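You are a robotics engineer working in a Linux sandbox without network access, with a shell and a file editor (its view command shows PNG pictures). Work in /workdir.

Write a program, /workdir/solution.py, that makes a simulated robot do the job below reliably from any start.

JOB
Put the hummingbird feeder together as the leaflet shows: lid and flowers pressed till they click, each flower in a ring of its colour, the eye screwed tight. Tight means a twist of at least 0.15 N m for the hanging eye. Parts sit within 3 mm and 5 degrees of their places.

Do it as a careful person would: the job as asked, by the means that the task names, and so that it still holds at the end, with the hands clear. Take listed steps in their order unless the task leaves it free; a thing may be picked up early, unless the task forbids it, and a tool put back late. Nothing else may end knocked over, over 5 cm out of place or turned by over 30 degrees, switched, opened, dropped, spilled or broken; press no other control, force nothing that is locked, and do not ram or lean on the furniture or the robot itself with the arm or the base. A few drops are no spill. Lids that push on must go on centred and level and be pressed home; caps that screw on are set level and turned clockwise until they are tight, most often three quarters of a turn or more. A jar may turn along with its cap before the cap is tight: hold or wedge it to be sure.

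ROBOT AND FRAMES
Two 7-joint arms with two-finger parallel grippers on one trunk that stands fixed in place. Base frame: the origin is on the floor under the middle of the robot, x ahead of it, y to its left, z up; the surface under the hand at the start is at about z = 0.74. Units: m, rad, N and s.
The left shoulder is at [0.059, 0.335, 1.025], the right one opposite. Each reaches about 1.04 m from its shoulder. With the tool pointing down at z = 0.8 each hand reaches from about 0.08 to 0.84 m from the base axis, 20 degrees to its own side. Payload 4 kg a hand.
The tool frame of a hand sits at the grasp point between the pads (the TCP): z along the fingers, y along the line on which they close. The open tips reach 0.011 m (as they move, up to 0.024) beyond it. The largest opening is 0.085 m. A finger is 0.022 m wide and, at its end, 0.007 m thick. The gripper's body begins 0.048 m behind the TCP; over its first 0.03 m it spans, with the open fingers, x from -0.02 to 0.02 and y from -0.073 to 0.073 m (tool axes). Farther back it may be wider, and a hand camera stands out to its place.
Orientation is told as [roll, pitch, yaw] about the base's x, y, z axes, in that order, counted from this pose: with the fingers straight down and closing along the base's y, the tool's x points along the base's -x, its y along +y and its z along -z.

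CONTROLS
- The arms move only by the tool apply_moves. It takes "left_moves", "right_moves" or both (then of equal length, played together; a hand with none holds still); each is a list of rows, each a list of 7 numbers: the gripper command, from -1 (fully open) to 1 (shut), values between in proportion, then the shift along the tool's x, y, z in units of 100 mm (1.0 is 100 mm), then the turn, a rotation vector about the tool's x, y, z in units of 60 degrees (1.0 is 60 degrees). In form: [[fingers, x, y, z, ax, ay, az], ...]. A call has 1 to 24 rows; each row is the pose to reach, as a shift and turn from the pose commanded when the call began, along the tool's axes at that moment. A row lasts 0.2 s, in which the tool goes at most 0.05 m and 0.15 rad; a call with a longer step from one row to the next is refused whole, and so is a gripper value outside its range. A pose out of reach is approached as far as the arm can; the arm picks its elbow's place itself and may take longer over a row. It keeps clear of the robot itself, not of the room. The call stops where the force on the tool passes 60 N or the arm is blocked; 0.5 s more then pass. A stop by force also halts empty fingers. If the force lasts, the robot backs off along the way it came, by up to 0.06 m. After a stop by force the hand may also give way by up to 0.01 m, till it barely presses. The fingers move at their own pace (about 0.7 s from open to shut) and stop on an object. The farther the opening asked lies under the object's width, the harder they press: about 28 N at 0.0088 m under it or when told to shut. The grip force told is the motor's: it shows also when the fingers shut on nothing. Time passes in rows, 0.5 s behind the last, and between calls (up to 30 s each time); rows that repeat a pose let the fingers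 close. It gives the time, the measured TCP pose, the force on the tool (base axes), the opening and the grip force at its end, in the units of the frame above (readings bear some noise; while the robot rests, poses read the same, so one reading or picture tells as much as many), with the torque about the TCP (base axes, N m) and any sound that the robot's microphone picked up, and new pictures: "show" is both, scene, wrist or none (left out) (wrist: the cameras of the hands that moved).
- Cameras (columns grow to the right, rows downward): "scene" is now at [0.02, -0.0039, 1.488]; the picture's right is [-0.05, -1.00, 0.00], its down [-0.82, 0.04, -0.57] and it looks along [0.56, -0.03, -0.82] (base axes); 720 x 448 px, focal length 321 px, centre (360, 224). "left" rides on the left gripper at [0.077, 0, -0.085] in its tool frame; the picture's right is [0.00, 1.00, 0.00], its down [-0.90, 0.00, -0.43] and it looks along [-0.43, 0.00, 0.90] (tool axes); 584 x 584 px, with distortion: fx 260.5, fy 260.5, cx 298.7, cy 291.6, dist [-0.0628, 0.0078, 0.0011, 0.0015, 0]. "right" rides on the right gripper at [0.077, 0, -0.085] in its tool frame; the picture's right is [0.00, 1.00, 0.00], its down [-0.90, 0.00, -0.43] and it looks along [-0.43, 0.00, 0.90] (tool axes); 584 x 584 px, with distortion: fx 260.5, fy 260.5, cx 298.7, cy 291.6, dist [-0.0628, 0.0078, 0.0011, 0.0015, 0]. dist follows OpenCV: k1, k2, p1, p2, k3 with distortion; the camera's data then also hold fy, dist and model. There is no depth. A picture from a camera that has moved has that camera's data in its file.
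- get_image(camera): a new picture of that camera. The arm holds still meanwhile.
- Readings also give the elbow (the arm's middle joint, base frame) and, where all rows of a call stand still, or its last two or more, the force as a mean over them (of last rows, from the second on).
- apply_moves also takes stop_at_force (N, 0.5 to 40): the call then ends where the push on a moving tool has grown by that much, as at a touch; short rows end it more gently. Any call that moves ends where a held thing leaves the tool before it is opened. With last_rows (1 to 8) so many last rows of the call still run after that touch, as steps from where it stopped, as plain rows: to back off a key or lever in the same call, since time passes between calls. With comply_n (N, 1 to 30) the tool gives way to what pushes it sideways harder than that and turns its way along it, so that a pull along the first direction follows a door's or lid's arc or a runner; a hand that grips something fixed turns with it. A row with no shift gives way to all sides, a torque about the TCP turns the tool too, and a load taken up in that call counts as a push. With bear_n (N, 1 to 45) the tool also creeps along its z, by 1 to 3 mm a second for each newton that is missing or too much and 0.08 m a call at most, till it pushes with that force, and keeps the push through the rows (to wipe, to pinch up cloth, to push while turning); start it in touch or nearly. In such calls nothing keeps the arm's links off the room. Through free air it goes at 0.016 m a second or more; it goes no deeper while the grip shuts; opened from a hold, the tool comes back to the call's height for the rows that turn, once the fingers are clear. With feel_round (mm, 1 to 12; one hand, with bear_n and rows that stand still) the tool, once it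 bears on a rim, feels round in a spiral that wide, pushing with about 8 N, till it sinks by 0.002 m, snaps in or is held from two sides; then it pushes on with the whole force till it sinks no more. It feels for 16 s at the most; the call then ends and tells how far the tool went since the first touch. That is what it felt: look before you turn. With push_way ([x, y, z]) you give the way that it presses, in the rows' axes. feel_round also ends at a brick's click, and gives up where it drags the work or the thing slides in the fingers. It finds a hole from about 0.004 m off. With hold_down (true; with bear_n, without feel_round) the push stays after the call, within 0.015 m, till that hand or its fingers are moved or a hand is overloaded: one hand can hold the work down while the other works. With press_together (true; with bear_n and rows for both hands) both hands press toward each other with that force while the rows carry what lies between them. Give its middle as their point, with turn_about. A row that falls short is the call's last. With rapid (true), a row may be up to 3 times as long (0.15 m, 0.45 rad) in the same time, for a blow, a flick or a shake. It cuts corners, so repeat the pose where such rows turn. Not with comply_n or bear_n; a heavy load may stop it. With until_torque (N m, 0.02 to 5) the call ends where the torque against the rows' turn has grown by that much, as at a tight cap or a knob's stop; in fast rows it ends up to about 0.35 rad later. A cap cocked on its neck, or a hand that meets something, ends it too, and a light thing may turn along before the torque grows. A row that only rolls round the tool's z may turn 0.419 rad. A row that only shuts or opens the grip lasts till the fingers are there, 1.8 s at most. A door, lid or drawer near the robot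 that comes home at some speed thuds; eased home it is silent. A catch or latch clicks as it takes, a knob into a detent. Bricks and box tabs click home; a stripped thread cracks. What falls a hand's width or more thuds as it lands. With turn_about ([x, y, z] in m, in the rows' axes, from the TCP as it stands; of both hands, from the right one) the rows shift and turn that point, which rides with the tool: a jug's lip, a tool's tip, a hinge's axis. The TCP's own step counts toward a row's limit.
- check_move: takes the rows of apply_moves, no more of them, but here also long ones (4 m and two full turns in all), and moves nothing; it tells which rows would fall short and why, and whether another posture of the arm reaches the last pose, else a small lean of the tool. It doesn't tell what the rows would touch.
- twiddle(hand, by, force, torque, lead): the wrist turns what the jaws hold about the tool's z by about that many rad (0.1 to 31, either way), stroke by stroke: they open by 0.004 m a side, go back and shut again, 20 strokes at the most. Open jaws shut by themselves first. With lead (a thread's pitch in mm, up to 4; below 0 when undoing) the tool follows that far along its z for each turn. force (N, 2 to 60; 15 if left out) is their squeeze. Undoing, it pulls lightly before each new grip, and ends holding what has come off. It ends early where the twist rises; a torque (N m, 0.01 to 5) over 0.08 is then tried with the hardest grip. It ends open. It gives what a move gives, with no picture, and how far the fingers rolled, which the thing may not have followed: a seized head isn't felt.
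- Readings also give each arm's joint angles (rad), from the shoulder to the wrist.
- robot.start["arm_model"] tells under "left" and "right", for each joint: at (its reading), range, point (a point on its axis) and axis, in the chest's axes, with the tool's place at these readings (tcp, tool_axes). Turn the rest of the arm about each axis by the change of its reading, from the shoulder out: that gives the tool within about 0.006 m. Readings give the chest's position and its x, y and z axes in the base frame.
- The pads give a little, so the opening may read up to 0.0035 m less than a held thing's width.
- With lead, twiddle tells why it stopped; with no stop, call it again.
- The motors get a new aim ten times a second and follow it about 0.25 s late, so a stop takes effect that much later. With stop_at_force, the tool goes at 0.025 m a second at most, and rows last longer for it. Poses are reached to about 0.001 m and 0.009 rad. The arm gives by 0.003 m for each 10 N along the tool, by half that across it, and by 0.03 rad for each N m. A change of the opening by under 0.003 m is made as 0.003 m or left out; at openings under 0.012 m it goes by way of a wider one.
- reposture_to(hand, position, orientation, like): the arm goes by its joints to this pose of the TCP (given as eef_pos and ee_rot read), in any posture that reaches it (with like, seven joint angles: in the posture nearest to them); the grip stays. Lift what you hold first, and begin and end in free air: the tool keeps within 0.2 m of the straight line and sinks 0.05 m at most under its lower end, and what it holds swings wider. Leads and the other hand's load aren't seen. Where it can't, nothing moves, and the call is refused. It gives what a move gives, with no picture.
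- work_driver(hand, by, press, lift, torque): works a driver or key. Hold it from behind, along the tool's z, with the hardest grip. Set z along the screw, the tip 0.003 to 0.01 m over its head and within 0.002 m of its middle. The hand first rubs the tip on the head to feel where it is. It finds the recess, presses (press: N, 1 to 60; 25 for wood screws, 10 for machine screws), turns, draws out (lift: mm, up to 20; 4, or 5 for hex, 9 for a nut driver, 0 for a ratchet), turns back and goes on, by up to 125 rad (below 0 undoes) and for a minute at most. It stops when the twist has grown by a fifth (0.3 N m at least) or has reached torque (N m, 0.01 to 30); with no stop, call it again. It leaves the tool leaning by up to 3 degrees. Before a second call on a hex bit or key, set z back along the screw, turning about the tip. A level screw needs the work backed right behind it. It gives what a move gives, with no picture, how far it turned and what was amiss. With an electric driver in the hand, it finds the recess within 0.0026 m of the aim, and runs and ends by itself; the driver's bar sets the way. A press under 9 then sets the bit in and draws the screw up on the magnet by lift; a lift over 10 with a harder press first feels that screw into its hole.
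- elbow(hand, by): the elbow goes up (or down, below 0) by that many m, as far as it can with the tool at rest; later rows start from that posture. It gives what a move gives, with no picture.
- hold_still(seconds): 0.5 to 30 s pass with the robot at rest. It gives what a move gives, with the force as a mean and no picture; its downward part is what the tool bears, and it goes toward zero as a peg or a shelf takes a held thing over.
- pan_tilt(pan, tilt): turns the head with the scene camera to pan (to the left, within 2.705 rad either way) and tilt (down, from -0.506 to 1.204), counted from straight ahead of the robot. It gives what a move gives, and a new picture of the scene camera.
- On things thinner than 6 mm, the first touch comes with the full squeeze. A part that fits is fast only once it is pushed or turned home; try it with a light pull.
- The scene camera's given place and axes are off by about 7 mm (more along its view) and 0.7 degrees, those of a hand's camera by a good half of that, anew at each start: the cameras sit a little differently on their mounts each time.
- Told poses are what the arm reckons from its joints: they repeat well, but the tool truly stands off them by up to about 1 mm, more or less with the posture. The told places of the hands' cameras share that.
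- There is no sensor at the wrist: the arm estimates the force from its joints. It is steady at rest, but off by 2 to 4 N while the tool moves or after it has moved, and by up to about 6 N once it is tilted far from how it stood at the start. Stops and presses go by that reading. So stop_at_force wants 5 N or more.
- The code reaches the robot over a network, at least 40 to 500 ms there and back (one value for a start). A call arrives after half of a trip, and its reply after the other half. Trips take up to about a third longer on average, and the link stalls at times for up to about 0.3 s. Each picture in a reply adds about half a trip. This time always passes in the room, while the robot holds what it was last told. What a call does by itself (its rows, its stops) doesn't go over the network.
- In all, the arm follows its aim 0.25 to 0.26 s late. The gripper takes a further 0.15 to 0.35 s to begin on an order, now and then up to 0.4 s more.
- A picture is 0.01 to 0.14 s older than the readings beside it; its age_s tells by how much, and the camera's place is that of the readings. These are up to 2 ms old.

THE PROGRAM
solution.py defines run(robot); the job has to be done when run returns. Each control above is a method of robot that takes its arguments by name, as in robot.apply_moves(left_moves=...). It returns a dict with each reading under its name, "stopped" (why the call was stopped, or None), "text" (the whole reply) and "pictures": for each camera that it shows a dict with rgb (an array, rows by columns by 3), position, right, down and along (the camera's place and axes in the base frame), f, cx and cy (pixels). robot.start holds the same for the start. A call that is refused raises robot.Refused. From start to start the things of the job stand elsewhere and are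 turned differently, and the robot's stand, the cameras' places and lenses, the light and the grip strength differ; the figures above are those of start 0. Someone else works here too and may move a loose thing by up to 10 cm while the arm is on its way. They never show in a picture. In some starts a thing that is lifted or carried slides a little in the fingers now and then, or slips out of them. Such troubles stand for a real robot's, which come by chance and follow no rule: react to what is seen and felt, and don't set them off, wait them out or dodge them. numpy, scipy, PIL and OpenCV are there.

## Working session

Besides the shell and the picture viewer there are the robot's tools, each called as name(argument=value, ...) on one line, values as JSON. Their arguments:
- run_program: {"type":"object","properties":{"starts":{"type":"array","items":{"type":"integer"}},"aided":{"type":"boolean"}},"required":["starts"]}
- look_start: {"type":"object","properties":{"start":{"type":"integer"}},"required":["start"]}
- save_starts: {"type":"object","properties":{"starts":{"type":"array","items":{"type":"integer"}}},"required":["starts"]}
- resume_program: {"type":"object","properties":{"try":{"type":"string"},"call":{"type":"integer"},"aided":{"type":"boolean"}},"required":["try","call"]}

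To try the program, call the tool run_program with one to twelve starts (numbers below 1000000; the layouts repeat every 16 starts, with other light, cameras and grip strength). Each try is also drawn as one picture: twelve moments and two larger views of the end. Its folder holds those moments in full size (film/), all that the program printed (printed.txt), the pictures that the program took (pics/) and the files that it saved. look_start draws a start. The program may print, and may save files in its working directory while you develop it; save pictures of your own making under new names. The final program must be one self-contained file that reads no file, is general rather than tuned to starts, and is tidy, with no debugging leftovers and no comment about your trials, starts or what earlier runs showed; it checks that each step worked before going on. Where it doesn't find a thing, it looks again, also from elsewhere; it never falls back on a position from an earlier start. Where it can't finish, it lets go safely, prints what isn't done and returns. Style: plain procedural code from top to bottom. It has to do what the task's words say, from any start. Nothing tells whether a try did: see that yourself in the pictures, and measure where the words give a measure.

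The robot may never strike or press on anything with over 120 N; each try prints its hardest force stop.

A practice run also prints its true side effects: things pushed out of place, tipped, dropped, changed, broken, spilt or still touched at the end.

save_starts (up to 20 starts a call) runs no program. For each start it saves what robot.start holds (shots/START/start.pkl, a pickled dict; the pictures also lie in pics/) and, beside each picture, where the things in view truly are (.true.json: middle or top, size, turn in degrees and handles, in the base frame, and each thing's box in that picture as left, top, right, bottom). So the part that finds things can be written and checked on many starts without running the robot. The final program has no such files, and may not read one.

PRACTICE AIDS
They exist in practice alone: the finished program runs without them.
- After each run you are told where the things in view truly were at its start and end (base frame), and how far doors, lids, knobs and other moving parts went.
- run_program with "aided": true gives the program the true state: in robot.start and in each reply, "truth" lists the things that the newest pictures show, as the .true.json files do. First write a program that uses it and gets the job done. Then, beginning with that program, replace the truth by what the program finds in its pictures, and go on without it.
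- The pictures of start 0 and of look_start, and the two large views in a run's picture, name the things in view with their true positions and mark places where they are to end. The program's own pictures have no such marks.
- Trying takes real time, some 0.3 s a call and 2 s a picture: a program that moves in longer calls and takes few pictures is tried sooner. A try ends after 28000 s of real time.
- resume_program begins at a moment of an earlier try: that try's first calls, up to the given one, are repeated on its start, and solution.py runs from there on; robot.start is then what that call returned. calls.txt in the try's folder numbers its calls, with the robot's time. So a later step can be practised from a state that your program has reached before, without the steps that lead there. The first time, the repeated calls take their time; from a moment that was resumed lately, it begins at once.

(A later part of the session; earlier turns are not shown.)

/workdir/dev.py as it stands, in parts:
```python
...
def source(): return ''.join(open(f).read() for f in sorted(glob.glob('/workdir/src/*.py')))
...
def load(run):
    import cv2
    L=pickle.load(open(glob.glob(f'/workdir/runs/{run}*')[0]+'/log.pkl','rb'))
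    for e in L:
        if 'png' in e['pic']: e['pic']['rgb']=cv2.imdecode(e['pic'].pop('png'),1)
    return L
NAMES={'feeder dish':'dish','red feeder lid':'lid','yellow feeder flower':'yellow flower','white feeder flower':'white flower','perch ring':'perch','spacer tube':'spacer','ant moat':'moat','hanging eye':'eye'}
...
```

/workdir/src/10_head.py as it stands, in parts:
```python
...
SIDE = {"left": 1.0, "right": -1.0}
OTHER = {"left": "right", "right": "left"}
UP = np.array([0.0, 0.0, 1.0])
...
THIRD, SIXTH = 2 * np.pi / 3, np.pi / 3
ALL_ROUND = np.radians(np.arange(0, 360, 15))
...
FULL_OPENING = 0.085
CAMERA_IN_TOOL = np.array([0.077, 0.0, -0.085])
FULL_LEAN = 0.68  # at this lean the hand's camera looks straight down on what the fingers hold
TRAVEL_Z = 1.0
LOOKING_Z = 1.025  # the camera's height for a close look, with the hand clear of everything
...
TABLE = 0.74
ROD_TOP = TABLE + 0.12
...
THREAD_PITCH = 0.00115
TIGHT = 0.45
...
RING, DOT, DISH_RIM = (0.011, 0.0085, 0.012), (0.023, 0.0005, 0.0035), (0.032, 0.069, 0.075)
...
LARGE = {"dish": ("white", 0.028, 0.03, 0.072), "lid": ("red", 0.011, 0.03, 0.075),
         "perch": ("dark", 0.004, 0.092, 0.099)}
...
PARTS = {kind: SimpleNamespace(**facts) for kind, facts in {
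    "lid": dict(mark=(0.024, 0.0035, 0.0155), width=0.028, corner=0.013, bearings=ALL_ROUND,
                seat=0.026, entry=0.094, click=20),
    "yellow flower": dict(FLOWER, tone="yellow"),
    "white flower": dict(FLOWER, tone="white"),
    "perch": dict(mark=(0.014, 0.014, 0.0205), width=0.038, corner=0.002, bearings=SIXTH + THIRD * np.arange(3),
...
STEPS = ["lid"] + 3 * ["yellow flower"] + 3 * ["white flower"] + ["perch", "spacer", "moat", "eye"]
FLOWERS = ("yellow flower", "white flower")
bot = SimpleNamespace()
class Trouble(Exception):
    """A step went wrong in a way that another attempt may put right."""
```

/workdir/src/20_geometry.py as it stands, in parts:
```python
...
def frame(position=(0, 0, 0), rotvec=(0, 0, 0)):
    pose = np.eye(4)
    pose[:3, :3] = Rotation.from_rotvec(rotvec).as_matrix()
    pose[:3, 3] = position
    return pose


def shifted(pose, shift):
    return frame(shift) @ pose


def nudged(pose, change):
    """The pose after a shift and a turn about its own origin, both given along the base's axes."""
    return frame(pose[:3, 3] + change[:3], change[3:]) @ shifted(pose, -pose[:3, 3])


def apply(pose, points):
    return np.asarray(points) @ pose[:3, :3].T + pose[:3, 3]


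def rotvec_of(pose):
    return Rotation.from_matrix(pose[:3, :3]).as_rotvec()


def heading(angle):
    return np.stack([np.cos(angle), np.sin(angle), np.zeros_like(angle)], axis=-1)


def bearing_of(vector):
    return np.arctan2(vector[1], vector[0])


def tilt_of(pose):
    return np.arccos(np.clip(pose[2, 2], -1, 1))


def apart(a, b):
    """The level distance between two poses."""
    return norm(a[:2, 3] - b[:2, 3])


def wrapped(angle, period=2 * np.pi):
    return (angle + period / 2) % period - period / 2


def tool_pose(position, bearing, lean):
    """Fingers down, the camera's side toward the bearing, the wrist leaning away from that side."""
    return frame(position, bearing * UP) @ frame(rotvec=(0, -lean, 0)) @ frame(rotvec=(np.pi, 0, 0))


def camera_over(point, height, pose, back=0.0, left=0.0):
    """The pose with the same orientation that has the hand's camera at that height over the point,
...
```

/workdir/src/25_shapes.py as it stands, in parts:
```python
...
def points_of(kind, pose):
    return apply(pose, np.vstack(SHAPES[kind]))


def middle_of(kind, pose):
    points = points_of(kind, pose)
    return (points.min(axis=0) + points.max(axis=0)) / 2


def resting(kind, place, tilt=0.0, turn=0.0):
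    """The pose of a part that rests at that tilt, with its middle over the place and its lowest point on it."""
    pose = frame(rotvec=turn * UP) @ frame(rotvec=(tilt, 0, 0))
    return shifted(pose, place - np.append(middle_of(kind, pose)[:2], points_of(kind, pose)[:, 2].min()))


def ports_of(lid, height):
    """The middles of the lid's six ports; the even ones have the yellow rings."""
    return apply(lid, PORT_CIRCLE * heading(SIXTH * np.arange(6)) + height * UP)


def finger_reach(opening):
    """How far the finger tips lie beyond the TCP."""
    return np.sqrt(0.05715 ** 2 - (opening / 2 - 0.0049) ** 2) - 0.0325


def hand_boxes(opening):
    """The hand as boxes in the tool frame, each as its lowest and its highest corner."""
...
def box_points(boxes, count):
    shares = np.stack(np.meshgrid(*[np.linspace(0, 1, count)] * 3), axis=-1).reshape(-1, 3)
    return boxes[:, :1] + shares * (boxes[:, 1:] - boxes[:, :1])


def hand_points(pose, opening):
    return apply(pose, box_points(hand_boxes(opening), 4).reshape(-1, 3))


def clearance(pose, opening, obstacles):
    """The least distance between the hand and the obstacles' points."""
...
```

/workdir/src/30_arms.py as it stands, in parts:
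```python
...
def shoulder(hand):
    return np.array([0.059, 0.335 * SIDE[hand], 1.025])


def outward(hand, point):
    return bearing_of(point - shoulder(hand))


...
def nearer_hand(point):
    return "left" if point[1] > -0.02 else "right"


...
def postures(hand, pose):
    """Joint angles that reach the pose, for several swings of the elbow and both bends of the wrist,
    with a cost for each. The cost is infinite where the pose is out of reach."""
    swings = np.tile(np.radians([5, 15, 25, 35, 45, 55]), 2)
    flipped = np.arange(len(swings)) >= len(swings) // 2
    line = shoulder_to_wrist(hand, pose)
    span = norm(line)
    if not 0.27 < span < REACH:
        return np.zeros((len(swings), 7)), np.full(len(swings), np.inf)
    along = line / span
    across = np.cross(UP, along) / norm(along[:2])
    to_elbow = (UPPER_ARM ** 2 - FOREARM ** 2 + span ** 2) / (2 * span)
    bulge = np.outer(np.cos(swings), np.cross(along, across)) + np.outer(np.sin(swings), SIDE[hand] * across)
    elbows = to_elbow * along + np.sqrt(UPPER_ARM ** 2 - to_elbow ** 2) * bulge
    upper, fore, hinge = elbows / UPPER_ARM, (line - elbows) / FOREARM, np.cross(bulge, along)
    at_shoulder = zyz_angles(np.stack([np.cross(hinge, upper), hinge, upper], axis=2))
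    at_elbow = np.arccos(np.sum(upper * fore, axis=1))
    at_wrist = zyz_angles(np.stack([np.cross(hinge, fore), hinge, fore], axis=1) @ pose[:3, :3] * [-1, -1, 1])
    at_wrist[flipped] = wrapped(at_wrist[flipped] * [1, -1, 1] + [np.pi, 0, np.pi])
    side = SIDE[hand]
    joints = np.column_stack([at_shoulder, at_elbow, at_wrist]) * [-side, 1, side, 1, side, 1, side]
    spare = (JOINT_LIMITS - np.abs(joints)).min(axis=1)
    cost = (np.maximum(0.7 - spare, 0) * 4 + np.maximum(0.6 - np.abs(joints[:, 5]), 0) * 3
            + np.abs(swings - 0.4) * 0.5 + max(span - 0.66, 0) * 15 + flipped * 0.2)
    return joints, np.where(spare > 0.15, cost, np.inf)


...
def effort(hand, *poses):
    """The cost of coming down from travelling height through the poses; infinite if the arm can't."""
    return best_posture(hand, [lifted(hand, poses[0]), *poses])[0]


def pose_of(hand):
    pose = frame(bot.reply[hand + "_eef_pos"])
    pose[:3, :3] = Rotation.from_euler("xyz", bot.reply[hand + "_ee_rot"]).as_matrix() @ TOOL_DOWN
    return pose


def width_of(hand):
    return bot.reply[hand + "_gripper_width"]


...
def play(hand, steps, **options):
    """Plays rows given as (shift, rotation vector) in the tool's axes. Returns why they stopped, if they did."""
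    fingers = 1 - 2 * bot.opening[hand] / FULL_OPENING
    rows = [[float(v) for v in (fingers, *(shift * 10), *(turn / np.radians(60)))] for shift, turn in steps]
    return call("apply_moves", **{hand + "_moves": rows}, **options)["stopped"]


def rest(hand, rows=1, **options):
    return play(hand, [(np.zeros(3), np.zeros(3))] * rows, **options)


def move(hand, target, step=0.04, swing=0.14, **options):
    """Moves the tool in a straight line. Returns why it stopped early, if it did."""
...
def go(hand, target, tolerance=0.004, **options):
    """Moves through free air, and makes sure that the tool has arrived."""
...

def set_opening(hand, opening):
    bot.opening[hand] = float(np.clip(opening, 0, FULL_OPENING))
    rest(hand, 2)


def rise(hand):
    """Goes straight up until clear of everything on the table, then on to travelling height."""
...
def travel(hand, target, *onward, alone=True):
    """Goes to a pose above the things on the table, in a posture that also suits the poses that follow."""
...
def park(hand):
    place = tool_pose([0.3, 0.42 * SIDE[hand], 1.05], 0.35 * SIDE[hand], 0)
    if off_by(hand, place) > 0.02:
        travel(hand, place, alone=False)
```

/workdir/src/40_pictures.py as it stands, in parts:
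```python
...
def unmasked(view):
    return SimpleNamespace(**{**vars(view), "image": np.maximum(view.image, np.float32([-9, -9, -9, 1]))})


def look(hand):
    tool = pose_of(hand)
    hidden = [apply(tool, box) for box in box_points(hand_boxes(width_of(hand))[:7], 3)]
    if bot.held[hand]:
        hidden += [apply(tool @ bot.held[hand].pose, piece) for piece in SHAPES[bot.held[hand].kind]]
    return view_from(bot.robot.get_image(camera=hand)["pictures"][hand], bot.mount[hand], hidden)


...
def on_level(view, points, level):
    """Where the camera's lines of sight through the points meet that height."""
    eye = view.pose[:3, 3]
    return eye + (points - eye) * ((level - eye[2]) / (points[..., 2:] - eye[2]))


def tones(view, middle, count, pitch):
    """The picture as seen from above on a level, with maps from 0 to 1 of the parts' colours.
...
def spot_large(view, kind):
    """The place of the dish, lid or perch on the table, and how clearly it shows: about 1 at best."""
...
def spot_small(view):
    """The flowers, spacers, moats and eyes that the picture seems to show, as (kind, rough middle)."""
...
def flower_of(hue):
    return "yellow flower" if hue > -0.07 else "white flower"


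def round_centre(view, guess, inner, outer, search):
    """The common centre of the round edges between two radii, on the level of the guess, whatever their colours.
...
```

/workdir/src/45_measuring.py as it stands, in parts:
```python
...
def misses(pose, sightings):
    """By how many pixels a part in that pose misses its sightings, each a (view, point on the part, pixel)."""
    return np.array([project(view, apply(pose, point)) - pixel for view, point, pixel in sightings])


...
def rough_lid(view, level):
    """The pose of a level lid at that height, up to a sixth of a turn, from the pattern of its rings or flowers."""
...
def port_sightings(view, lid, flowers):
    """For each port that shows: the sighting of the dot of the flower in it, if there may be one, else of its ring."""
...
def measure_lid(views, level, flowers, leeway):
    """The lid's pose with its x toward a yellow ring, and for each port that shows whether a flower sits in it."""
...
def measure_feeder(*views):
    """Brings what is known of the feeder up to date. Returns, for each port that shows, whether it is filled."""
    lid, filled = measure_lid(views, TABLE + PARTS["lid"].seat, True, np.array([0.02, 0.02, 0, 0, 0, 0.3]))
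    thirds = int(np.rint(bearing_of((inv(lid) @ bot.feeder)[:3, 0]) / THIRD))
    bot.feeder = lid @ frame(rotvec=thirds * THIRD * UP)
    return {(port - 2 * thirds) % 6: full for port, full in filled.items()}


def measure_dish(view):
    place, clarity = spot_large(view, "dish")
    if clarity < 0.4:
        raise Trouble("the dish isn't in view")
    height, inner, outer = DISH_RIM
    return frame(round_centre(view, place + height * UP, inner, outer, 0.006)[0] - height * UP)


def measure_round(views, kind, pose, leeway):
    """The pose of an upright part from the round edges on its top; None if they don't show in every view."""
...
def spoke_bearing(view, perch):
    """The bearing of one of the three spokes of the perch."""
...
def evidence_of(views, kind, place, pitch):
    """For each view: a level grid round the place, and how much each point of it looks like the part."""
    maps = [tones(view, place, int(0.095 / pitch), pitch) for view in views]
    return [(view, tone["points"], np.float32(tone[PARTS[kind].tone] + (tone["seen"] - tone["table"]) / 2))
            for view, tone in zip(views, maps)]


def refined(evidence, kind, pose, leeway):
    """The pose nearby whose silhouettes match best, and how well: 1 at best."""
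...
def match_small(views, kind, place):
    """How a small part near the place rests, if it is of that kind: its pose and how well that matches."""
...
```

```bash
cd /workdir; python3 - <<'E'
s=open('/workdir/src/30_arms.py').read()
s=s.replace('''            + np.abs(swings - 0.4) * 0.5 + max(span - 0.66, 0) * 15 + flipped * 0.2)''','''            + np.abs(swings - 0.4) * 0.5 + max(span - 0.66, 0) * 15 + flipped * 0.2
            + max(0.3 - norm((shoulder(hand) + line)[:2]), 0) * 25 + max(-0.45 - side * line[1], 0) * 15)''')
s=s.replace('''def pose_of(hand):''','''def easiest(hand, ways):
    """Of several (extra cost, list of poses), the list that costs least to pass through."""
    return min(ways, key=lambda way: way[0] + effort(hand, *way[1]))[1]


def pose_of(hand):''')
s=s.replace('''def set_opening(hand, opening):
    bot.opening[hand] = float(np.clip(opening, 0, FULL_OPENING))
    rest(hand, 2)
''','''def set_opening(hand, opening):
    if bot.opening[hand] != min(opening, FULL_OPENING):
        bot.opening[hand] = min(opening, FULL_OPENING)
        rest(hand, 2)
''')
open('/workdir/src/30_arms.py','w').write(s)
E
cat > src/50_finding.py <<'E'
# ---------------------------------------------------------------- finding the parts

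def calibrate(hand, lid):
    """Works out how the hand's camera truly sits on its mount, from pictures of the lid taken from all round."""
    middle, views, sightings, first = lid[:3, 3], [], [], None
    for turn, lean, higher, back, left in ((-1.4, 0.68, 0, 0.1, 0), (-1.4, 0.1, 0, -0.04, 0), (-0.5, 0.3, 0.13, 0, 0.1),
                                           (0, 0.68, 0, 0, 0), (0, 0.68, 0, 0.1, -0.1), (0.5, 0.3, 0.13, 0.1, 0),
                                           (1.4, 0.1, 0, -0.04, 0), (1.4, 0.68, 0, 0.1, 0)):
        ways = [(6 * abs(off), [camera_over(middle, LOOKING_Z + higher,
                                            tool_pose(middle, outward(hand, middle) + turn + off, lean), back, left)])
                for off in np.arange(-1.2, 1.3, 0.3)]
        pose, = easiest(hand, ways)
        if effort(hand, pose) < 8:
            travel(hand, pose)
            set_opening(hand, FULL_OPENING)
            views.append(look(hand))
            own = rough_lid(views[-1], middle[2])
            first = own if first is None else first
            own = own @ frame(rotvec=np.rint(bearing_of((inv(own) @ first)[:3, 0]) / SIXTH) * SIXTH * UP)
            sightings += port_sightings(views[-1], own, False).values()
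    if len(sightings) < 20:
        raise Trouble(f"the {hand} camera saw too little of the lid")
    leeway = np.array([0.02, 0.02, 0.001, 0.005, 0.005, 0.1] + 3 * [0.005] + 3 * [0.006])

    def errors(shares):
        change = shares * leeway
        for view in views:
            view.pose = view.told @ frame(change[6:9], change[9:])
        return np.append(misses(nudged(first, change[:6]), sightings), 0.5 * shares)

    shares = least_squares(errors, np.zeros(12), loss="soft_l1", f_scale=0.7).x
    if np.percentile(np.abs(errors(shares)), 90) > 1.3:
        raise Trouble(f"the lid didn't lie still for the {hand} camera")
    bot.mount[hand] = frame(*(shares * leeway)[6:].reshape(2, 3))
    bot.calibrated.append(hand)


def family(kind):
    return "bright" if kind in FLOWERS + ("eye",) else kind


def is_spurious(view, kind, place):
    """Whether a small thing that seems to be there is in truth a piece of the feeder or of a large part."""
    if "lid" not in bot.to_do:
        on_lid = on_level(view, place, bot.feeder[2, 3] + 0.02)
        if norm((on_lid - bot.feeder[:3, 3])[:2]) < 0.03 or norm((ports_of(bot.feeder, 0) - on_lid)[:, :2], axis=1).min() < 0.013:
            return True
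    return any(apart(thing.pose, frame(place)) < LARGE[thing.kind][3] + 0.008
               for thing in bot.things if thing.kind in LARGE and (thing.kind != "perch" or kind == "spacer"))


def note(view):
    """Adds the small parts that the picture shows to those known. The view from most nearly above counts."""
    for kind, place in spot_small(view):
        if kind not in bot.to_do or is_spurious(view, kind, place):
            continue
        seen = SimpleNamespace(kind=kind, pose=resting(kind, np.append(place[:2], TABLE)),
                               doubt=apart(view.pose, frame(place)))
        twins = [thing for thing in bot.things
                 if family(thing.kind) == family(kind) and norm((middle_of(thing.kind, thing.pose) - place)[:2]) < 0.028]
        if all(seen.doubt < twin.doubt for twin in twins):
            bot.things = [thing for thing in bot.things if not any(thing is twin for twin in twins)] + [seen]


def survey(wide=False):
    """Looks over the table from above, and notes afresh where the loose parts are."""
    spots = [(0.42, -0.2), (0.64, -0.2), (0.64, 0.1), (0.64, 0.36), (0.42, 0.36), (0.42, 0.1)]
    if wide:
        spots = [(0.3, -0.1), (0.36, -0.4), (0.66, -0.42), (0.53, -0.1), (0.72, -0.1),
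                 (0.72, 0.22), (0.66, 0.48), (0.36, 0.48), (0.53, 0.22), (0.3, 0.22)]
    views = []
    for spot in spots:
        point = np.append(spot, TABLE)
        hand = nearer_hand(point)
        ways = [(abs(turn), [camera_over(point, TABLE + 0.36, tool_pose(point, turn, 0.35))]) for turn in (0, -1, 1)]
        travel(hand, *easiest(hand, ways))
        set_opening(hand, FULL_OPENING)
        views.append(look(hand))
    bot.things = []
    if "lid" not in bot.to_do:
        check_on_feeder(views)
    for kind in LARGE:
        place, clarity = max((spot_large(view, kind) for view in views), key=lambda spot: spot[1])
        if clarity > 0.3 and (kind in bot.to_do or kind == "dish" and "lid" in bot.to_do):
            bot.things.append(SimpleNamespace(kind=kind, pose=frame(place), doubt=0))
    for view in views:
        note(view)
    bot.surveyed = True


def check_on_feeder(views):
    """Follows the feeder roughly, should it no longer stand where it did."""
    view = max(views, key=lambda view: spot_large(view, "lid")[1])
    place = on_level(view, spot_large(view, "lid")[0] + RING[0] * UP, bot.feeder[2, 3] + RING[0])
    if apart(frame(place), bot.feeder) > 0.02:
        bot.feeder = shifted(bot.feeder, (place - bot.feeder[:3, 3]) * [1, 1, 0])


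def close_views(hand, point):
    """Two close pictures of the point: from straight above, and at a slant."""
    ways = []
    for turn, lean, slant in product(np.arange(-1.2, 1.3, 0.4), (0.45, FULL_LEAN),
                                     ((0.14, 0), (0.06, 0.13), (0.06, -0.13))):
        pose = tool_pose(point, outward(hand, point) + turn, lean)
        ways.append((abs(turn) + lean + 5 * abs(slant[1]),
                     [camera_over(point, LOOKING_Z, pose, *slant), camera_over(point, LOOKING_Z, pose)]))
    aslant, above = easiest(hand, ways)
    travel(hand, aslant, above)
    set_opening(hand, FULL_OPENING)
    view = look(hand)
    go(hand, above)
    return look(hand), view


def examine_large(views, thing):
    """The pose of the dish, lid or perch; None if it isn't under the camera, and then its place is corrected."""
    place, clarity = spot_large(views[0], thing.kind)
    if clarity < 0.3:
        raise Trouble(f"the {thing.kind} isn't where it was")
    thing.pose = frame(place)
    if apart(thing.pose, views[0].pose) > 0.025:
        return None
    if thing.kind == "dish":
        return measure_dish(views[0])
    if thing.kind == "lid":
        return measure_lid(views, TABLE, False, np.array([0.02, 0.02, 0.02, 0.05, 0.05, 0.3]))[0]
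    pose = measure_round(views, "perch", thing.pose, np.array([0.02, 0.02, 0.02, 0, 0, 0]))
    if pose is None:
        raise Trouble("the perch's hub doesn't show")
    return pose @ frame(rotvec=spoke_bearing(views[0], pose) * UP)


def examine_small(views, thing):
    """The pose of a small part, whose kind may be corrected; None if no part is there."""
    kinds = [kind for kind in dict.fromkeys(bot.to_do) if family(kind) == family(thing.kind)]
    fits = [(*match_small(views, kind, middle_of(thing.kind, thing.pose)), kind) for kind in kinds]
    pose, score, kind = max(fits, key=lambda fit: fit[1])
    if score < 0.72:
        return None
    if kind in FLOWERS:
        head = tones(views[0], apply(pose, 0.0185 * UP), 45, 0.001)
        radius = norm(head["points"] - head["points"][45, 45], axis=2)
        kind = flower_of(np.median(head["hue"][radius < 0.008]))
        has_hole = head["light"][radius < 0.004].min() < np.median(head["light"][radius < 0.009]) - 0.8
        if tilt_of(pose) > 3 and has_hole:
            return None
    thing.kind = kind
    return pose


def examine(thing):
    """Measures a loose part from close by. Returns whether it is there."""
    for _ in range(3):
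        middle = middle_of(thing.kind, thing.pose)
        hand = nearer_hand(middle)
        views = close_views(hand if hand in bot.calibrated else OTHER[hand], middle)
        pose = (examine_large if thing.kind in LARGE else examine_small)(views, thing)
        if pose is not None or thing.kind not in LARGE:
            break
    if pose is None:
        bot.things = [other for other in bot.things if other is not thing]
    else:
        above = points_of(thing.kind, pose)[:, 2].min() - TABLE
        thing.pose, thing.doubt = shifted(pose, -above * (abs(above) < 0.0025) * UP), 0
    note(views[0])
    return pose is not None


def find(kind):
    """A loose part of that kind, measured from close by. Where none is known, the table is searched again."""
    tried = []
    for search in ("known", "near", "wide"):
        if search != "known":
            survey(wide=search == "wide")
        while True:
            likely = [thing for thing in bot.things
                      if (thing.kind == kind or search == "wide" and family(thing.kind) == family(kind))
                      and all(apart(thing.pose, pose) > 0.025 for pose in tried)
                      and norm(thing.pose[:2, 3] - shoulder(nearer_hand(thing.pose[:3, 3]))[:2]) < 0.88]
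            if not likely:
                break
            middle = np.median([thing.pose[:3, 3] for thing in bot.things] + [bot.feeder[:3, 3]], axis=0)
            thing = min(likely, key=lambda thing: apart(thing.pose, frame(middle)) + (thing.kind != kind))
            tried.append(thing.pose)
            if examine(thing) and thing.kind == kind:
                return thing
    raise Trouble(f"no {kind} is to be seen")


E
cat > src/60_planning.py <<'E'
# ---------------------------------------------------------------- planning

def grip_pose(kind, bearing, lean):
    """The tool's pose in the part's own frame, for taking it by its upper end."""
    part = PARTS[kind]
    inset = 0.009 * np.sin(lean)
    pose = tool_pose(np.zeros(3), bearing, lean)
    on_axis = apply(pose, [-inset, 0, finger_reach(part.width)])
    return shifted(pose, (part.corner + (0.011 - inset) * np.sin(lean)) * UP - on_axis)


def foot_grips(thing, height, width):
    """Poses of the tool in the part's own frame for taking it by its lower end, each with an extra cost."""
    point, axis = apply(thing.pose, height * UP), thing.pose[:3, 2]
    lowest = points_of(thing.kind, thing.pose)[:, 2].min()
    for bearing, lean, roll in product(ALL_ROUND if axis[2] < -0.9 else [bearing_of(-axis)],
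                                       (0, 0.3, -0.3), (0, 0.25, -0.25)):
        tool = tool_pose(np.zeros(3), bearing, lean)
        tool = frame(rotvec=roll * heading(bearing)) @ tool
        tool = shifted(tool, point - apply(tool, (finger_reach(width) - 0.007) * UP))
        short = max(lowest + 0.0025 - hand_points(tool, width + GAPE)[:, 2].min(), 0)
        yield 3 * abs(lean) + 8 * abs(roll), inv(thing.pose) @ shifted(tool, short * UP)


def seats_of(kind):
    """The poses in which a part of that kind would sit right, at any turn that it may have."""
    places = [bot.feeder[:3, 3]]
    if kind in FLOWERS:
        places = [place for port, place in enumerate(ports_of(bot.feeder, 0))
                  if FLOWERS[port % 2] == kind and port not in bot.filled]
    turns = bearing_of(bot.feeder[:3, 0]) + (SIXTH / 2 + THIRD * np.arange(3) if kind == "perch" else ALL_ROUND)
    return [frame(np.append(place[:2], TABLE + PARTS[kind].seat), turn * UP) for place, turn in product(places, turns)]


def obstacles(but=None):
    """Points on the loose parts, on the feeder as far as it is built, and on the bounds of the work area."""
    points = [points_of(thing.kind, thing.pose) for thing in bot.things if thing is not but]
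    points.append(points_of("dish", shifted(bot.feeder, -PARTS["lid"].seat * UP)))
    points += [points_of(kind, bot.feeder @ pose) for kind, pose in bot.fitted]
    return np.vstack(points + bot.bounds)


def work_area():
    """Points on a fence beyond and to the left of the parts: what stands there isn't known."""
    far, left = np.max([middle_of(thing.kind, thing.pose)[:2] for thing in bot.things], axis=0)
    heights, steps = np.arange(0.02, 0.16, 0.012), np.arange(0, 1, 0.012)
    return np.array([[(far + 0.03 + 0.55 * height, left - step, TABLE + height),
                      (far - step / 2, left + 0.09, TABLE + height)]
                     for height, step in product(heights, steps)]).reshape(-1, 3)


def way_to(kind, tool):
    """The poses that the tool passes through to put a part in its seat; for the eye, a stroke of the wrist too."""
    turns = (0, np.pi / 2, np.pi) if kind == "eye" else (0,)
    return [shifted(tool, max(0.92 - tool[2, 3], 0) * UP)] + [tool @ frame(rotvec=turn * UP) for turn in turns]


def strain(hand, way, opening, *groups):
    """The cost of coming straight down to a pose: hard postures count, and near misses of the groups of points."""
    cost, pose = effort(hand, *way), way[1]
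    if not np.isfinite(cost) or hand_points(pose, opening)[:, 2].min() < TABLE + 0.0005:
        return np.inf
    for points in groups:
        gap = min(clearance(shifted(pose, height * UP), opening, points) for height in (0, 0.02, 0.04, 0.07))
        cost += 25 * max(1 - gap / 0.008, 0) ** 2
    return cost


def best_seat(hand, kind, grip):
    """The least cost of putting a part that is held so into a seat, and that seat."""
    around = obstacles()
    return min(((strain(hand, way_to(kind, seat @ grip), PARTS[kind].width + RELEASE, around), seat)
                for seat in seats_of(kind)), key=lambda option: option[0])


def seat_costs(kind):
    """For each hand and lean of the grip, the cost of seating the part. The cost has a limit, since a part that
    can't be seated as it is held can be put down nearer and taken again."""
    return {(hand, lean): min(best_seat(hand, kind, grip_pose(kind, PARTS[kind].bearings[0], lean))[0], 40)
            + 2 * (FULL_LEAN - lean)
            for hand, lean in product(bot.calibrated, (0,) if kind == "eye" else (FULL_LEAN, 0.35, 0))}


def plan_pick(thing, onward):
    """The hand, grip and width for picking the part up, and whether it must then be passed to the other hand."""
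    kind, part = thing.kind, PARTS[thing.kind]
    rests = getattr(part, "rests", {0: None})
    by_foot = rests[min(rests, key=lambda tilt: abs(np.radians(tilt) - tilt_of(thing.pose)))]
    if by_foot:
        width = by_foot[1]
        options = [(extra + min(cost for (taker, _), cost in onward.items() if taker != hand), hand, grip)
                   for hand in HANDS for extra, grip in foot_grips(thing, *by_foot)]
    else:
        width = part.width
        grips = [(cost, hand, grip_pose(kind, bearing, lean))
                 for (hand, lean), cost in onward.items() for bearing in part.bearings]
        options = [(cost + 10 * abs((thing.pose @ grip)[2, 1]), hand, grip) for cost, hand, grip in grips]
    around, itself = obstacles(but=thing), points_of(kind, thing.pose)
    costs = [cost + strain(hand, way_to(None, thing.pose @ grip), width + GAPE, around, itself)
             for cost, hand, grip in options]
    if not np.isfinite(min(costs)):
        raise Trouble(f"the {kind} is out of reach")
    _, hand, grip = options[np.argmin(costs)]
    return hand, grip, width, bool(by_foot)


def drawn_back(tool):
    return tool @ frame([0, 0, -0.09])


def effort_aloft(hand, tool):
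    """The cost of a pose in the air between the arms, reached along the tool's own axis."""
    if hand_points(drawn_back(tool), 0.04)[:, 2].min() < ROD_TOP + 0.03:
        return np.inf
    return effort(hand, drawn_back(tool), tool)


def plan_pass(giver, onward):
    """Where in the air the part is passed on, and the grip with which the other hand takes it."""
    taker, held = OTHER[giver], bot.held[giver]
    part = PARTS[held.kind]
    offers = []
    for x, swing, slope, spin in product((0.45, 0.55), (0, -0.5, 0.5), (0.6, 0.9, 1.2, 1.5), ALL_ROUND[::2]):
        offer = frame([x, 0, TRAVEL_Z], swing * UP) @ frame(rotvec=(-SIDE[taker] * slope, 0, 0)) @ frame(rotvec=spin * UP)
        offers.append((effort_aloft(giver, offer @ inv(held.pose)), offer))
    giver_points = hand_points(inv(held.pose), width_of(giver))
    grips = []
    for (hand, lean), bearing in product(onward, part.bearings):
        if hand == taker:
            grip = grip_pose(held.kind, bearing, lean)
            gap = clearance(grip, part.width + GAPE, giver_points)
            crossed = abs((held.pose @ grip)[1, 1])
            grips.append((onward[hand, lean] + 25 * max(1 - gap / 0.008, 0) ** 2 + 5 * crossed, grip))
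    options = [(cost + extra + effort_aloft(taker, offer @ grip), offer, grip)
               for cost, offer in sorted(offers, key=lambda offer: offer[0])[:60]
               for extra, grip in sorted(grips, key=lambda grip: grip[0])[:6]]
    cost, offer, grip = min(options, key=lambda option: option[0])
    if not np.isfinite(cost):
        raise Trouble(f"the {held.kind} can't be passed to the {taker} hand")
    return offer, grip


E
cat > src/70_handling.py <<'E'
# ---------------------------------------------------------------- handling

def descend(hand, tool, force=7):
    """Goes down to the pose gently, and stops at a touch. Returns how far above it the tool then is."""
    move(hand, tool, step=0.005, stop_at_force=force)
    check_grip(hand)
    return pose_of(hand)[2, 3] - tool[2, 3]


def check_grip(hand):
    if bot.held[hand] and width_of(hand) < 0.002:
        kind, bot.held[hand] = bot.held[hand].kind, None
        raise Trouble(f"the {kind} slipped out of the {hand} hand")


def shut_on(hand, kind, pose, width, tilt=0.0):
    """Shuts the fingers on a part that has that pose in the tool's frame, and checks that they have it."""
    set_opening(hand, 0)
    if abs(width_of(hand) - width + 0.001) > 0.004:
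        set_opening(hand, width + GAPE)
        raise Trouble(f"the {hand} hand didn't get the {kind}")
    bot.held[hand] = SimpleNamespace(kind=kind, pose=pose, tilt=tilt)


def let_go(hand):
    set_opening(hand, width_of(hand) + RELEASE)
    bot.held[hand] = None


def look_again(hand, thing):
    """A last look at a part from just above, since it may have been moved."""
    views, leeway = [look(hand)], np.array([0.003, 0.003, 0, 0, 0, 0])
    if thing.kind in LARGE:
        pose = measure_round(views, thing.kind, thing.pose, 3 * leeway)
    else:
        evidence = evidence_of(views, thing.kind, middle_of(thing.kind, thing.pose), 0.0005)
        pose, score = refined(evidence, thing.kind, thing.pose, leeway)
        pose = pose if score > 0.7 else None
    if pose is None or apart(pose, thing.pose) > 0.006:
        raise Trouble(f"the {thing.kind} is no longer where it was")
    thing.pose = pose


def pick_up(hand, thing, grip, width, tilt):
    travel(hand, *way_to(None, thing.pose @ grip))
    set_opening(hand, width + GAPE)
    go(hand, shifted(thing.pose @ grip, 0.06 * UP))
    look_again(hand, thing)
    tool = thing.pose @ grip
    go(hand, shifted(tool, 0.04 * UP), tolerance=0.0006)
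    above = descend(hand, tool)
    if above > 0.003:
        bot.bounds.append(apply(pose_of(hand), box_points(hand_boxes(width + GAPE)[[0, 3]], 2).reshape(-1, 3)))
        raise Trouble(f"the {hand} hand met something beside the {thing.kind}")
    shut_on(hand, thing.kind, inv(shifted(tool, above * UP)) @ thing.pose, width, tilt)
    bot.things = [other for other in bot.things if other is not thing]
    go(hand, shifted(tool, 0.03 * UP), step=0.01)
    rise(hand)
    check_grip(hand)


def pass_on(giver, offer, grip):
    """The other hand takes the part over in the air."""
    taker, held = OTHER[giver], bot.held[giver]
    offering, taking = offer @ inv(held.pose), offer @ grip
    travel(giver, drawn_back(offering), offering)
    travel(taker, drawn_back(taking), taking, alone=False)
    set_opening(taker, PARTS[held.kind].width + GAPE + 0.004)
    go(giver, offering, tolerance=0.0007)
    check_grip(giver)
    try:
        go(taker, shifted(taking, 0.035 * offer[:3, 2]), tolerance=0.0007)
        go(taker, taking, step=0.005, stop_at_force=8)
        shut_on(taker, held.kind, inv(grip), PARTS[held.kind].width)
        let_go(giver)
    finally:
        empty = taker if bot.held[giver] else giver
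        move(empty, drawn_back(pose_of(empty)))
        park(empty)
    check_grip(taker)


def measure_hold(hand, view):
    """Corrects where the held part sits in the fingers."""
    held, tool = bot.held[hand], pose_of(hand)
    mark = PARTS[held.kind].mark
    if mark:
        expected = apply(tool @ held.pose, mark[0] * UP)
        centre, clarity = round_centre(unmasked(view), expected, *mark[1:], 0.007)
        if clarity > 0.45:
            held.pose = inv(tool) @ shifted(tool @ held.pose, centre - expected)


def aim_at_seat(hand):
    """Carries the held part to the feeder, and measures both from there. Returns the seat to put it in."""
    kind = bot.held[hand].kind
    for _ in range(3):
        cost, seat = best_seat(hand, kind, inv(bot.held[hand].pose))
        if not np.isfinite(cost):
            raise Trouble(f"the {hand} hand can't reach the seat of the {kind}")
        way = way_to(kind, seat @ inv(bot.held[hand].pose))
        height = apply(way[0], CAMERA_IN_TOOL)[2]
        aside = max((0.23 if kind == "lid" else 0.11) - 0.25 * (FULL_LEAN - np.arcsin(way[0][2, 0])), 0)
        travel(hand, *easiest(hand, [
            (abs(turn), [camera_over(bot.feeder[:3, 3], height, way[0], *(aside * heading(turn))[:2])] + way)
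            for turn in (0.0, -0.9, 0.9)]))
        check_grip(hand)
        view = look(hand)
        measure_hold(hand, view)
        if kind == "lid":
            dish = shifted(measure_dish(view), PARTS["lid"].seat * UP)
            bot.feeder = dish if apart(dish, bot.feeder) > 0.005 else bot.feeder
        else:
            bot.filled |= {port for port, full in measure_feeder(view).items() if full}
        if not seats_of(kind):
            raise Trouble(f"no seat is free for the {kind}")
        nearest = min(seats_of(kind), key=lambda other: apart(other, seat) + 0.01 * norm(rotvec_of(inv(other) @ seat)))
        if apart(nearest, seat) < 0.015:
            return nearest
    raise Trouble("the feeder doesn't stay put")


def feel_for_hole(hand):
    rest(hand, 4, bear_n=8, feel_round=4, push_way=(-pose_of(hand)[2, :3]).tolist())
    bot.aim[hand] = pose_of(hand)
    check_grip(hand)


def thread(hand, seat):
    """Lowers the held part over the rod or into its port, as far as it goes without force.
    Returns the tool's pose for the part's seat, and how far above that the tool is."""
    part = PARTS[bot.held[hand].kind]
    tool = seat @ inv(bot.held[hand].pose)
    entry = shifted(tool, (part.entry + 0.007) * UP)
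    go(hand, shifted(tool, (ROD_TOP + 0.02 - seat[2, 3]) * UP))
    if descend(hand, entry) < 0.002:
        go(hand, entry, tolerance=0.0003)
    if descend(hand, shifted(tool, -0.004 * UP)) - 0.004 > max(part.entry - 0.004, 0.0015):
        feel_for_hole(hand)
        tool = shifted(tool, (pose_of(hand) - tool)[:3, 3] * [1, 1, 0])
        descend(hand, shifted(tool, -0.004 * UP))
    return tool, pose_of(hand)[2, 3] - tool[2, 3]


def put_in_seat(hand):
    """Seats the held part, presses it home if it is to click, and lets go. Returns the seat."""
    kind = bot.held[hand].kind
    part = PARTS[kind]
    for _ in range(3):
        seat = aim_at_seat(hand)
        bot.sounds = ""
        tool, above = thread(hand, seat)
        if above < part.entry - 0.004:
            for force in (part.click, 1.6 * part.click) if part.click else ():
                descend(hand, shifted(tool, -0.014 * UP), force)
                if "snap" in bot.sounds:
                    break
            let_go(hand)
            rise(hand)
            return seat
        rise(hand)
    raise Trouble(f"the {kind} doesn't go into its seat")


def put_down(hand):
    """Sets the held part down on a free spot of the table, where both hands can reach it if there is room."""
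    held = bot.held[hand]
    around = obstacles()
    radius = norm(np.vstack(SHAPES[held.kind]), axis=1).max()
    spots = [np.array([x, y, TABLE]) for x, y in product(np.arange(0.32, 0.57, 0.04), np.arange(-0.28, 0.4, 0.04))]
    spots.sort(key=lambda spot: 10 * max(radius + 0.04 - norm((around - spot)[:, :2], axis=1).min(), 0)
               + norm(spot[:2] - [0.42, 0]))
    for spot in spots:
        poses = [resting(held.kind, spot, held.tilt, turn) for turn in ALL_ROUND]
        costs = [strain(hand, way_to(None, pose @ inv(held.pose)), width_of(hand) + RELEASE, around) for pose in poses]
        if min(costs) < 15:
            pose = poses[np.argmin(costs)]
            way = way_to(None, pose @ inv(held.pose))
            travel(hand, *way)
            go(hand, shifted(way[1], 0.05 * UP))
            descend(hand, shifted(way[1], -0.005 * UP), 6)
            let_go(hand)
            bot.things.append(SimpleNamespace(kind=held.kind, pose=pose, doubt=0))
            return
    raise Trouble(f"there is no room to put the {held.kind} down")


E
cat > src/80_steps.py <<'E'
# ---------------------------------------------------------------- the steps

def fetch(kind):
    """Finds a part and takes it by its upper end. Returns the hand that has it."""
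    thing = find(kind)
    onward = seat_costs(kind)
    hand, grip, width, by_foot = plan_pick(thing, onward)
    pick_up(hand, thing, grip, width, tilt_of(thing.pose) * by_foot)
    if by_foot:
        pass_on(hand, *plan_pass(hand, onward))
        return OTHER[hand]
    return hand


def find_dish():
    """Measures where the dish stands, once a hand's camera has been checked on the lid."""
    if not bot.calibrated:
        lids = [thing.pose for thing in bot.things if thing.kind == "lid"]
        if not lids:
            survey(wide=True)
            lids = [thing.pose for thing in bot.things if thing.kind == "lid"]
        if not lids:
            raise Trouble("no lid is to be seen")
        calibrate(nearer_hand(lids[0][:3, 3]), lids[0])
    dish = find("dish")
    bot.feeder = shifted(dish.pose, PARTS["lid"].seat * UP)
    bot.things = [thing for thing in bot.things if thing is not dish]


def confirm_seated(hand, kind, seat):
    """Looks whether the part that was just put on sits where it belongs, and notes it as fitted."""
    views = close_views(hand, bot.feeder[:3, 3])
    filled = measure_feeder(*views)
    if kind == "lid":
        pose = measure_lid(views, seat[2, 3], False, np.array([0.02, 0.02, 0.02, 0.05, 0.05, 0.3]))[0]
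    else:
        seat = min(seats_of(kind), key=lambda other: apart(other, seat) + 0.01 * norm(rotvec_of(inv(other) @ seat)))
        pose = measure_round(views, kind, seat, np.array([0.02, 0.02, 0.02, 0, 0, 0]))
    if pose is None or norm((pose - seat)[:3, 3]) > 0.0028 or tilt_of(pose) > 0.05:
        raise Trouble(f"the {kind} doesn't sit right")
    if kind == "perch" and abs(wrapped(spoke_bearing(views[0], pose) - bearing_of(seat[:3, 0]), THIRD)) > 0.06:
        raise Trouble("the perch's spokes don't lie midway between the flowers")
    bot.filled |= {port for port, full in filled.items() if full}
    bot.fitted.append((kind, inv(bot.feeder) @ seat))


def hold_feeder(hand):
    """Presses on the lid with shut fingers, in a gap between two flowers that no spoke runs through."""
    ways = []
    for gap, turn, lean in product(np.pi / 2 + THIRD * np.arange(3), (0, -0.2, 0.2), (-0.79, -0.95)):
        point = apply(bot.feeder, 0.061 * heading(gap) + RING[0] * UP)
        tool = tool_pose(np.zeros(3), bearing_of(bot.feeder[:3, 0]) + gap + turn, lean)
        tool = shifted(tool, point - apply(tool, [0.011, 0, finger_reach(0)]))
        above = shifted(tool, 0.025 * UP)
        ways.append((10 * abs(turn) - lean, [above @ frame([0, 0, -0.13]), above, tool]))
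    away, above, tool = easiest(hand, ways)
    set_opening(hand, 0)
    travel(hand, away, above, tool, alone=False)
    go(hand, above, tolerance=0.001)
    if descend(hand, shifted(tool, -0.005 * UP)) > 0.009:
        raise Trouble("the fingers met something above the lid")
    rest(hand, 6, bear_n=22, hold_down=True, push_way=(-tool[2, :3]).tolist())


def release_feeder(hand):
    bot.aim[hand] = pose_of(hand)
    move(hand, shifted(pose_of(hand), 0.03 * UP), step=0.01)
    move(hand, pose_of(hand) @ frame([0, 0, -0.13]))
    park(hand)


def roll(hand, angle, step, lead=THREAD_PITCH, **options):
    """Turns the tool about its own axis, clockwise from above, following the thread. Returns why it stopped."""
    turns = np.linspace(0, angle, int(abs(angle) / step) + 2)[1:]
    stopped = play(hand, [(lead * turn / (2 * np.pi) * UP, turn * UP) for turn in turns], **options)
    bot.aim[hand] = pose_of(hand)
    return stopped


def has_caught(hand):
    """Whether the eye is on the thread: a light pull meets resistance."""
    here = pose_of(hand)
    caught = move(hand, shifted(here, 0.007 * UP), step=0.001, stop_at_force=8)
    move(hand, here, step=0.002)
    return bool(caught)


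def screw_down(hand, start):
    """Turns the eye, half a turn at a time, until it is tight. Returns the twist reached and the turns made."""
    strokes, twist = 0, 0
    for _ in range(24):
        done = (bearing_of((inv(start) @ pose_of(hand))[:3, 0]) + np.pi / 2) % (2 * np.pi) - np.pi / 2
        stopped = roll(hand, np.pi - done, 0.25 if strokes < 10 else 0.14, until_torque=TIGHT)
        if strokes == 0 and bot.held[hand] and not has_caught(hand):
            raise Trouble("the eye doesn't catch the thread")
        twist = bot.reply[hand + "_ft_torque"][2]
        bot.held[hand] = None
        set_opening(hand, 0.045)
        twist -= bot.reply[hand + "_ft_torque"][2]
        if stopped and twist > 0.6 * TIGHT:
            break
        if not stopped:
            strokes += 1
            roll(hand, -np.pi, 0.4, lead=0)
            go(hand, shifted(start, -strokes * THREAD_PITCH / 2 * UP), tolerance=0.0006)
        set_opening(hand, 0)
        if not 0.002 < width_of(hand) < 0.012:
            set_opening(hand, 0.045)
            raise Trouble("the eye is no longer between the fingers")
    return twist, strokes / 2


def fit_eye(hand):
    seat = aim_at_seat(hand)
    thread(hand, seat)
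    try:
        hold_feeder(OTHER[hand])
        twist, turns = screw_down(hand, pose_of(hand))
    finally:
        release_feeder(OTHER[hand])
    rise(hand)
    print(f"The eye took {turns} turns and a twist of {twist:.2f} N m.")


def fit(kind):
    if not bot.surveyed:
        survey()
        bot.bounds = bot.bounds or [work_area()]
    if kind == "lid":
        find_dish()
    else:
        for hand in HANDS:
            if hand not in bot.calibrated:
                calibrate(hand, bot.feeder)
    hand = fetch(kind)
    if kind == "eye":
        fit_eye(hand)
    else:
        confirm_seated(hand, kind, put_in_seat(hand))


def recover():
    """Gets both hands empty and into free air after something went wrong."""
    for hand in HANDS:
        bot.aim[hand] = pose_of(hand)
        rise(hand)
    for hand in HANDS:
        if bot.held[hand] and width_of(hand) > 0.002:
            put_down(hand)
            rise(hand)
        bot.held[hand] = None
    bot.surveyed = False


def attempt(kind):
    """Fits one part, with fresh looks after each mishap. Returns whether it is in place."""
    for _ in range(6):
        try:
            fit(kind)
            return True
        except Trouble as trouble:
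            print(f"While fitting the {kind}: {trouble}.")
        try:
            recover()
        except Trouble as trouble:
            print(f"While making room: {trouble}.")
    return False


def run(robot):
    vars(bot).update(robot=robot, reply=robot.start, sounds="", held=dict.fromkeys(HANDS),
                     opening=dict.fromkeys(HANDS, FULL_OPENING), mount=dict.fromkeys(HANDS, np.eye(4)), calibrated=[],
                     things=[], bounds=[], surveyed=False, feeder=frame([0.5, 0, TABLE]), fitted=[], filled=set(),
                     to_do=list(STEPS))
    bot.aim = {hand: pose_of(hand) for hand in HANDS}
    while bot.to_do and attempt(bot.to_do[0]):
        print(f"The {bot.to_do.pop(0)} is in place.")
    for hand in HANDS:
        park(hand)
    print("Not done: " + ", ".join(bot.to_do) + "." if bot.to_do else "The feeder is complete.")
E
python3 - <<'E'
s=open('/workdir/src/10_head.py').read()
s=s.replace("CAMERA_IN_TOOL =","GAPE, RELEASE = 0.018, 0.011  # how much wider than a part the fingers open to take it, and to let it go\nCAMERA_IN_TOOL =")
open('/workdir/src/10_head.py','w').write(s)
E
cat > t_plan.py <<'E'
from dev import *
import sys
exec(source())
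rng=np.random.default_rng(0)
def layout(s):
    T=[t for f in glob.glob(f'shots/{s}/pics/*.true.json') for t in json.load(open(f))['things']]
    return [t for t in {(t['name'],tuple(t['centre'])):t for t in T}.values() if t['name'] in NAMES]
def desc(tool): return 'b%4d l%3d'%(np.degrees(bearing_of(tool[:3,0])),np.degrees(np.arcsin(tool[2,0])))
for s in eval(sys.argv[1]):
    vars(bot).update(held=dict.fromkeys(HANDS),calibrated=list(HANDS),things=[],bounds=[],fitted=[],filled=set(),to_do=list(STEPS))
    for t in layout(s):
        k=NAMES[t['name']]; p=np.array([*t['centre'][:2],TABLE]); yaw=np.radians(t['yaw'])
        if k=='dish': bot.feeder=frame(p+0.026*UP,rng.uniform(0,6)*UP); continue
        bot.things.append(SimpleNamespace(kind=k,pose=resting(k,p,np.radians(t['tilt']),yaw-(k=='perch')*np.pi/2)))
    bot.bounds=[work_area()]
    print('layout',s,bot.feeder[:2,3])
    for k in STEPS:
        t0=time.time()
        mid=np.median([t.pose[:3,3] for t in bot.things],axis=0)
        th=min([t for t in bot.things if t.kind==k],key=lambda t:apart(t.pose,frame(mid)))
        on=seat_costs(k); h,g,w,f=plan_pick(th,on)
        c=strain(h,way_to(None,th.pose@g),w+GAPE,obstacles(but=th)); c0=effort(h,*way_to(None,th.pose@g))
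        bot.things=[t for t in bot.things if t is not th]
        line=f'  {k:14s} {th.pose[:2,3].round(2)} {h[0]} pick {desc(th.pose@g)} {c0:.1f} {c-c0:.1f}'
        if f:
            bot.held[h]=SimpleNamespace(kind=k,pose=inv(g)); bot.reply={h+'_gripper_width':w}
            offer,g2=plan_pass(h,on); line+=f' | pass {offer[:3,2].round(1)} {effort_aloft(h,offer@g):.1f} {effort_aloft(OTHER[h],offer@g2):.1f}'; h=OTHER[h]; g=g2
        c,seat=best_seat(h,k,g); c0=effort(h,*way_to(k,seat@g))
        print(line,f'| place {desc(seat@g)} {c0:.1f} {c-c0:.1f}  t {time.time()-t0:.1f}')
        if k in FLOWERS: bot.filled.add(int(norm((ports_of(bot.feeder,0)-seat[:3,3])[:,:2],axis=1).argmin()))
        bot.fitted.append((k,inv(bot.feeder)@seat))
E
python3 t_plan.py "[0,3,9]"
```

```text
layout 0 [0.507 0.003]
  lid            [0.42 0.2 ] r pick b 123 l 38 0.1 0.0 | place b 113 l 38 0.1 0.0  t 0.7
  yellow flower  [ 0.65 -0.05] l pick b -86 l 38 0.1 0.0 | place b -96 l 38 0.1 0.0  t 1.4
  yellow flower  [ 0.71 -0.04] l pick b  10 l 38 0.1 0.0 | place b  23 l 38 0.2 0.0  t 0.9
  yellow flower  [0.66 0.31] l pick b-138 l  0 0.4 0.0 | place b -21 l  0 0.4 0.0  t 0.7
  white flower   [ 0.74 -0.16] r pick b  72 l 38 0.1 0.0 | place b 113 l 38 0.1 0.0  t 1.6
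  white flower   [0.62 0.19] l pick b -87 l 38 0.1 0.0 | place b-126 l 38 0.4 0.0  t 1.2
  white flower   [0.57 0.26] r pick b  91 l 38 0.2 0.0 | place b -21 l 38 0.6 0.0  t 0.7
  perch          [ 0.56 -0.29] r pick b  77 l 38 0.1 0.0 | place b  68 l 38 1.2 7.2  t 0.1
  spacer         [0.72 0.04] l pick b -75 l 38 0.1 0.0 | place b-111 l 38 0.1 0.1  t 1.1
  moat           [ 0.76 -0.24] r pick b -32 l 38 0.1 0.0 | place b 113 l 38 0.0 0.0  t 0.7
  eye            [ 0.5  -0.15] r pick b -86 l  0 0.2 0.0 | pass [0.  0.9 0.4] 0.0 0.0 | place b  38 l  0 3.1 0.0  t 0.5
layout 3 [0.508 0.119]
  lid            [0.41 0.31] r pick b 104 l 38 0.2 0.0 | place b 107 l 38 0.1 0.0  t 0.6
  yellow flower  [0.63 0.14] l pick b -84 l 20 0.1 0.0 | place b-102 l 20 0.1 0.0  t 1.5
  yellow flower  [0.68 0.01] l pick b  16 l 38 0.1 0.0 | place b  47 l 38 0.4 0.0  t 0.9
  yellow flower  [0.63 0.28] r pick b  71 l 38 0.4 0.0 | place b 122 l 38 0.4 1.0  t 0.6
  white flower   [0.71 0.1 ] r pick b  11 l 38 0.1 0.0 | place b 107 l 38 0.1 0.0  t 1.2
  white flower   [0.64 0.09] l pick b  14 l 20 0.1 0.0 | place b-132 l 20 0.3 0.0  t 1.2
  white flower   [0.8  0.27] l pick b   0 l 20 0.2 0.0 | place b -12 l 20 1.2 0.0  t 0.6
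  perch          [ 0.46 -0.17] l pick b -85 l 38 0.7 0.0 | place b  62 l 38 0.6 7.2  t 0.2
  spacer         [0.68 0.15] l pick b -76 l 38 0.1 0.0 | place b-102 l 38 0.1 0.1  t 1.2
  moat           [ 0.67 -0.2 ] r pick b  78 l 38 0.1 0.0 | place b 107 l 38 0.0 0.0  t 0.8
  eye            [ 0.72 -0.3 ] r pick b-116 l  0 1.0 0.0 | pass [0.  0.9 0.4] 0.0 0.0 | place b  17 l  0 3.0 0.0  t 0.4
layout 9 [ 0.591 -0.061]
  lid            [0.42 0.26] r pick b 118 l 38 0.1 0.0 | place b 104 l 38 0.1 0.0  t 0.6
  yellow flower  [ 0.78 -0.16] r pick b -24 l 38 0.1 0.0 | place b  89 l 38 0.1 0.0  t 1.2
  yellow flower  [0.53 0.12] r pick b 108 l 38 0.1 0.0 | place b -30 l 38 0.1 0.0  t 1.0
  yellow flower  [ 0.46 -0.06] r pick b -71 l  0 0.1 0.0 | place b  14 l  0 0.7 0.0  t 0.8
  white flower   [0.59 0.15] l pick b -92 l 38 0.1 0.0 | place b-105 l 38 0.1 0.0  t 1.4
  white flower   [0.76 0.3 ] l pick b  50 l 38 0.1 0.0 | place b   0 l 38 0.1 0.0  t 0.9
  white flower   [0.63 0.33] r pick b  75 l 38 0.7 0.0 | place b 119 l 38 1.0 0.0  t 0.5
  perch          [ 0.5 -0.3] l pick b -91 l 38 0.2 0.0 | place b -15 l 38 0.2 7.1  t 0.1
  spacer         [ 0.67 -0.2 ] r pick b  74 l 38 0.1 0.0 | place b  89 l 38 0.1 0.1  t 1.1
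  moat           [ 0.77 -0.  ] l pick b   3 l 38 0.1 0.0 | place b-105 l 38 0.0 0.0  t 0.7
  eye            [ 0.74 -0.33] r pick b-164 l-17 0.5 0.0 | pass [0.  0.9 0.4] 0.0 0.0 | place b  14 l  0 4.0 0.0  t 0.4
```

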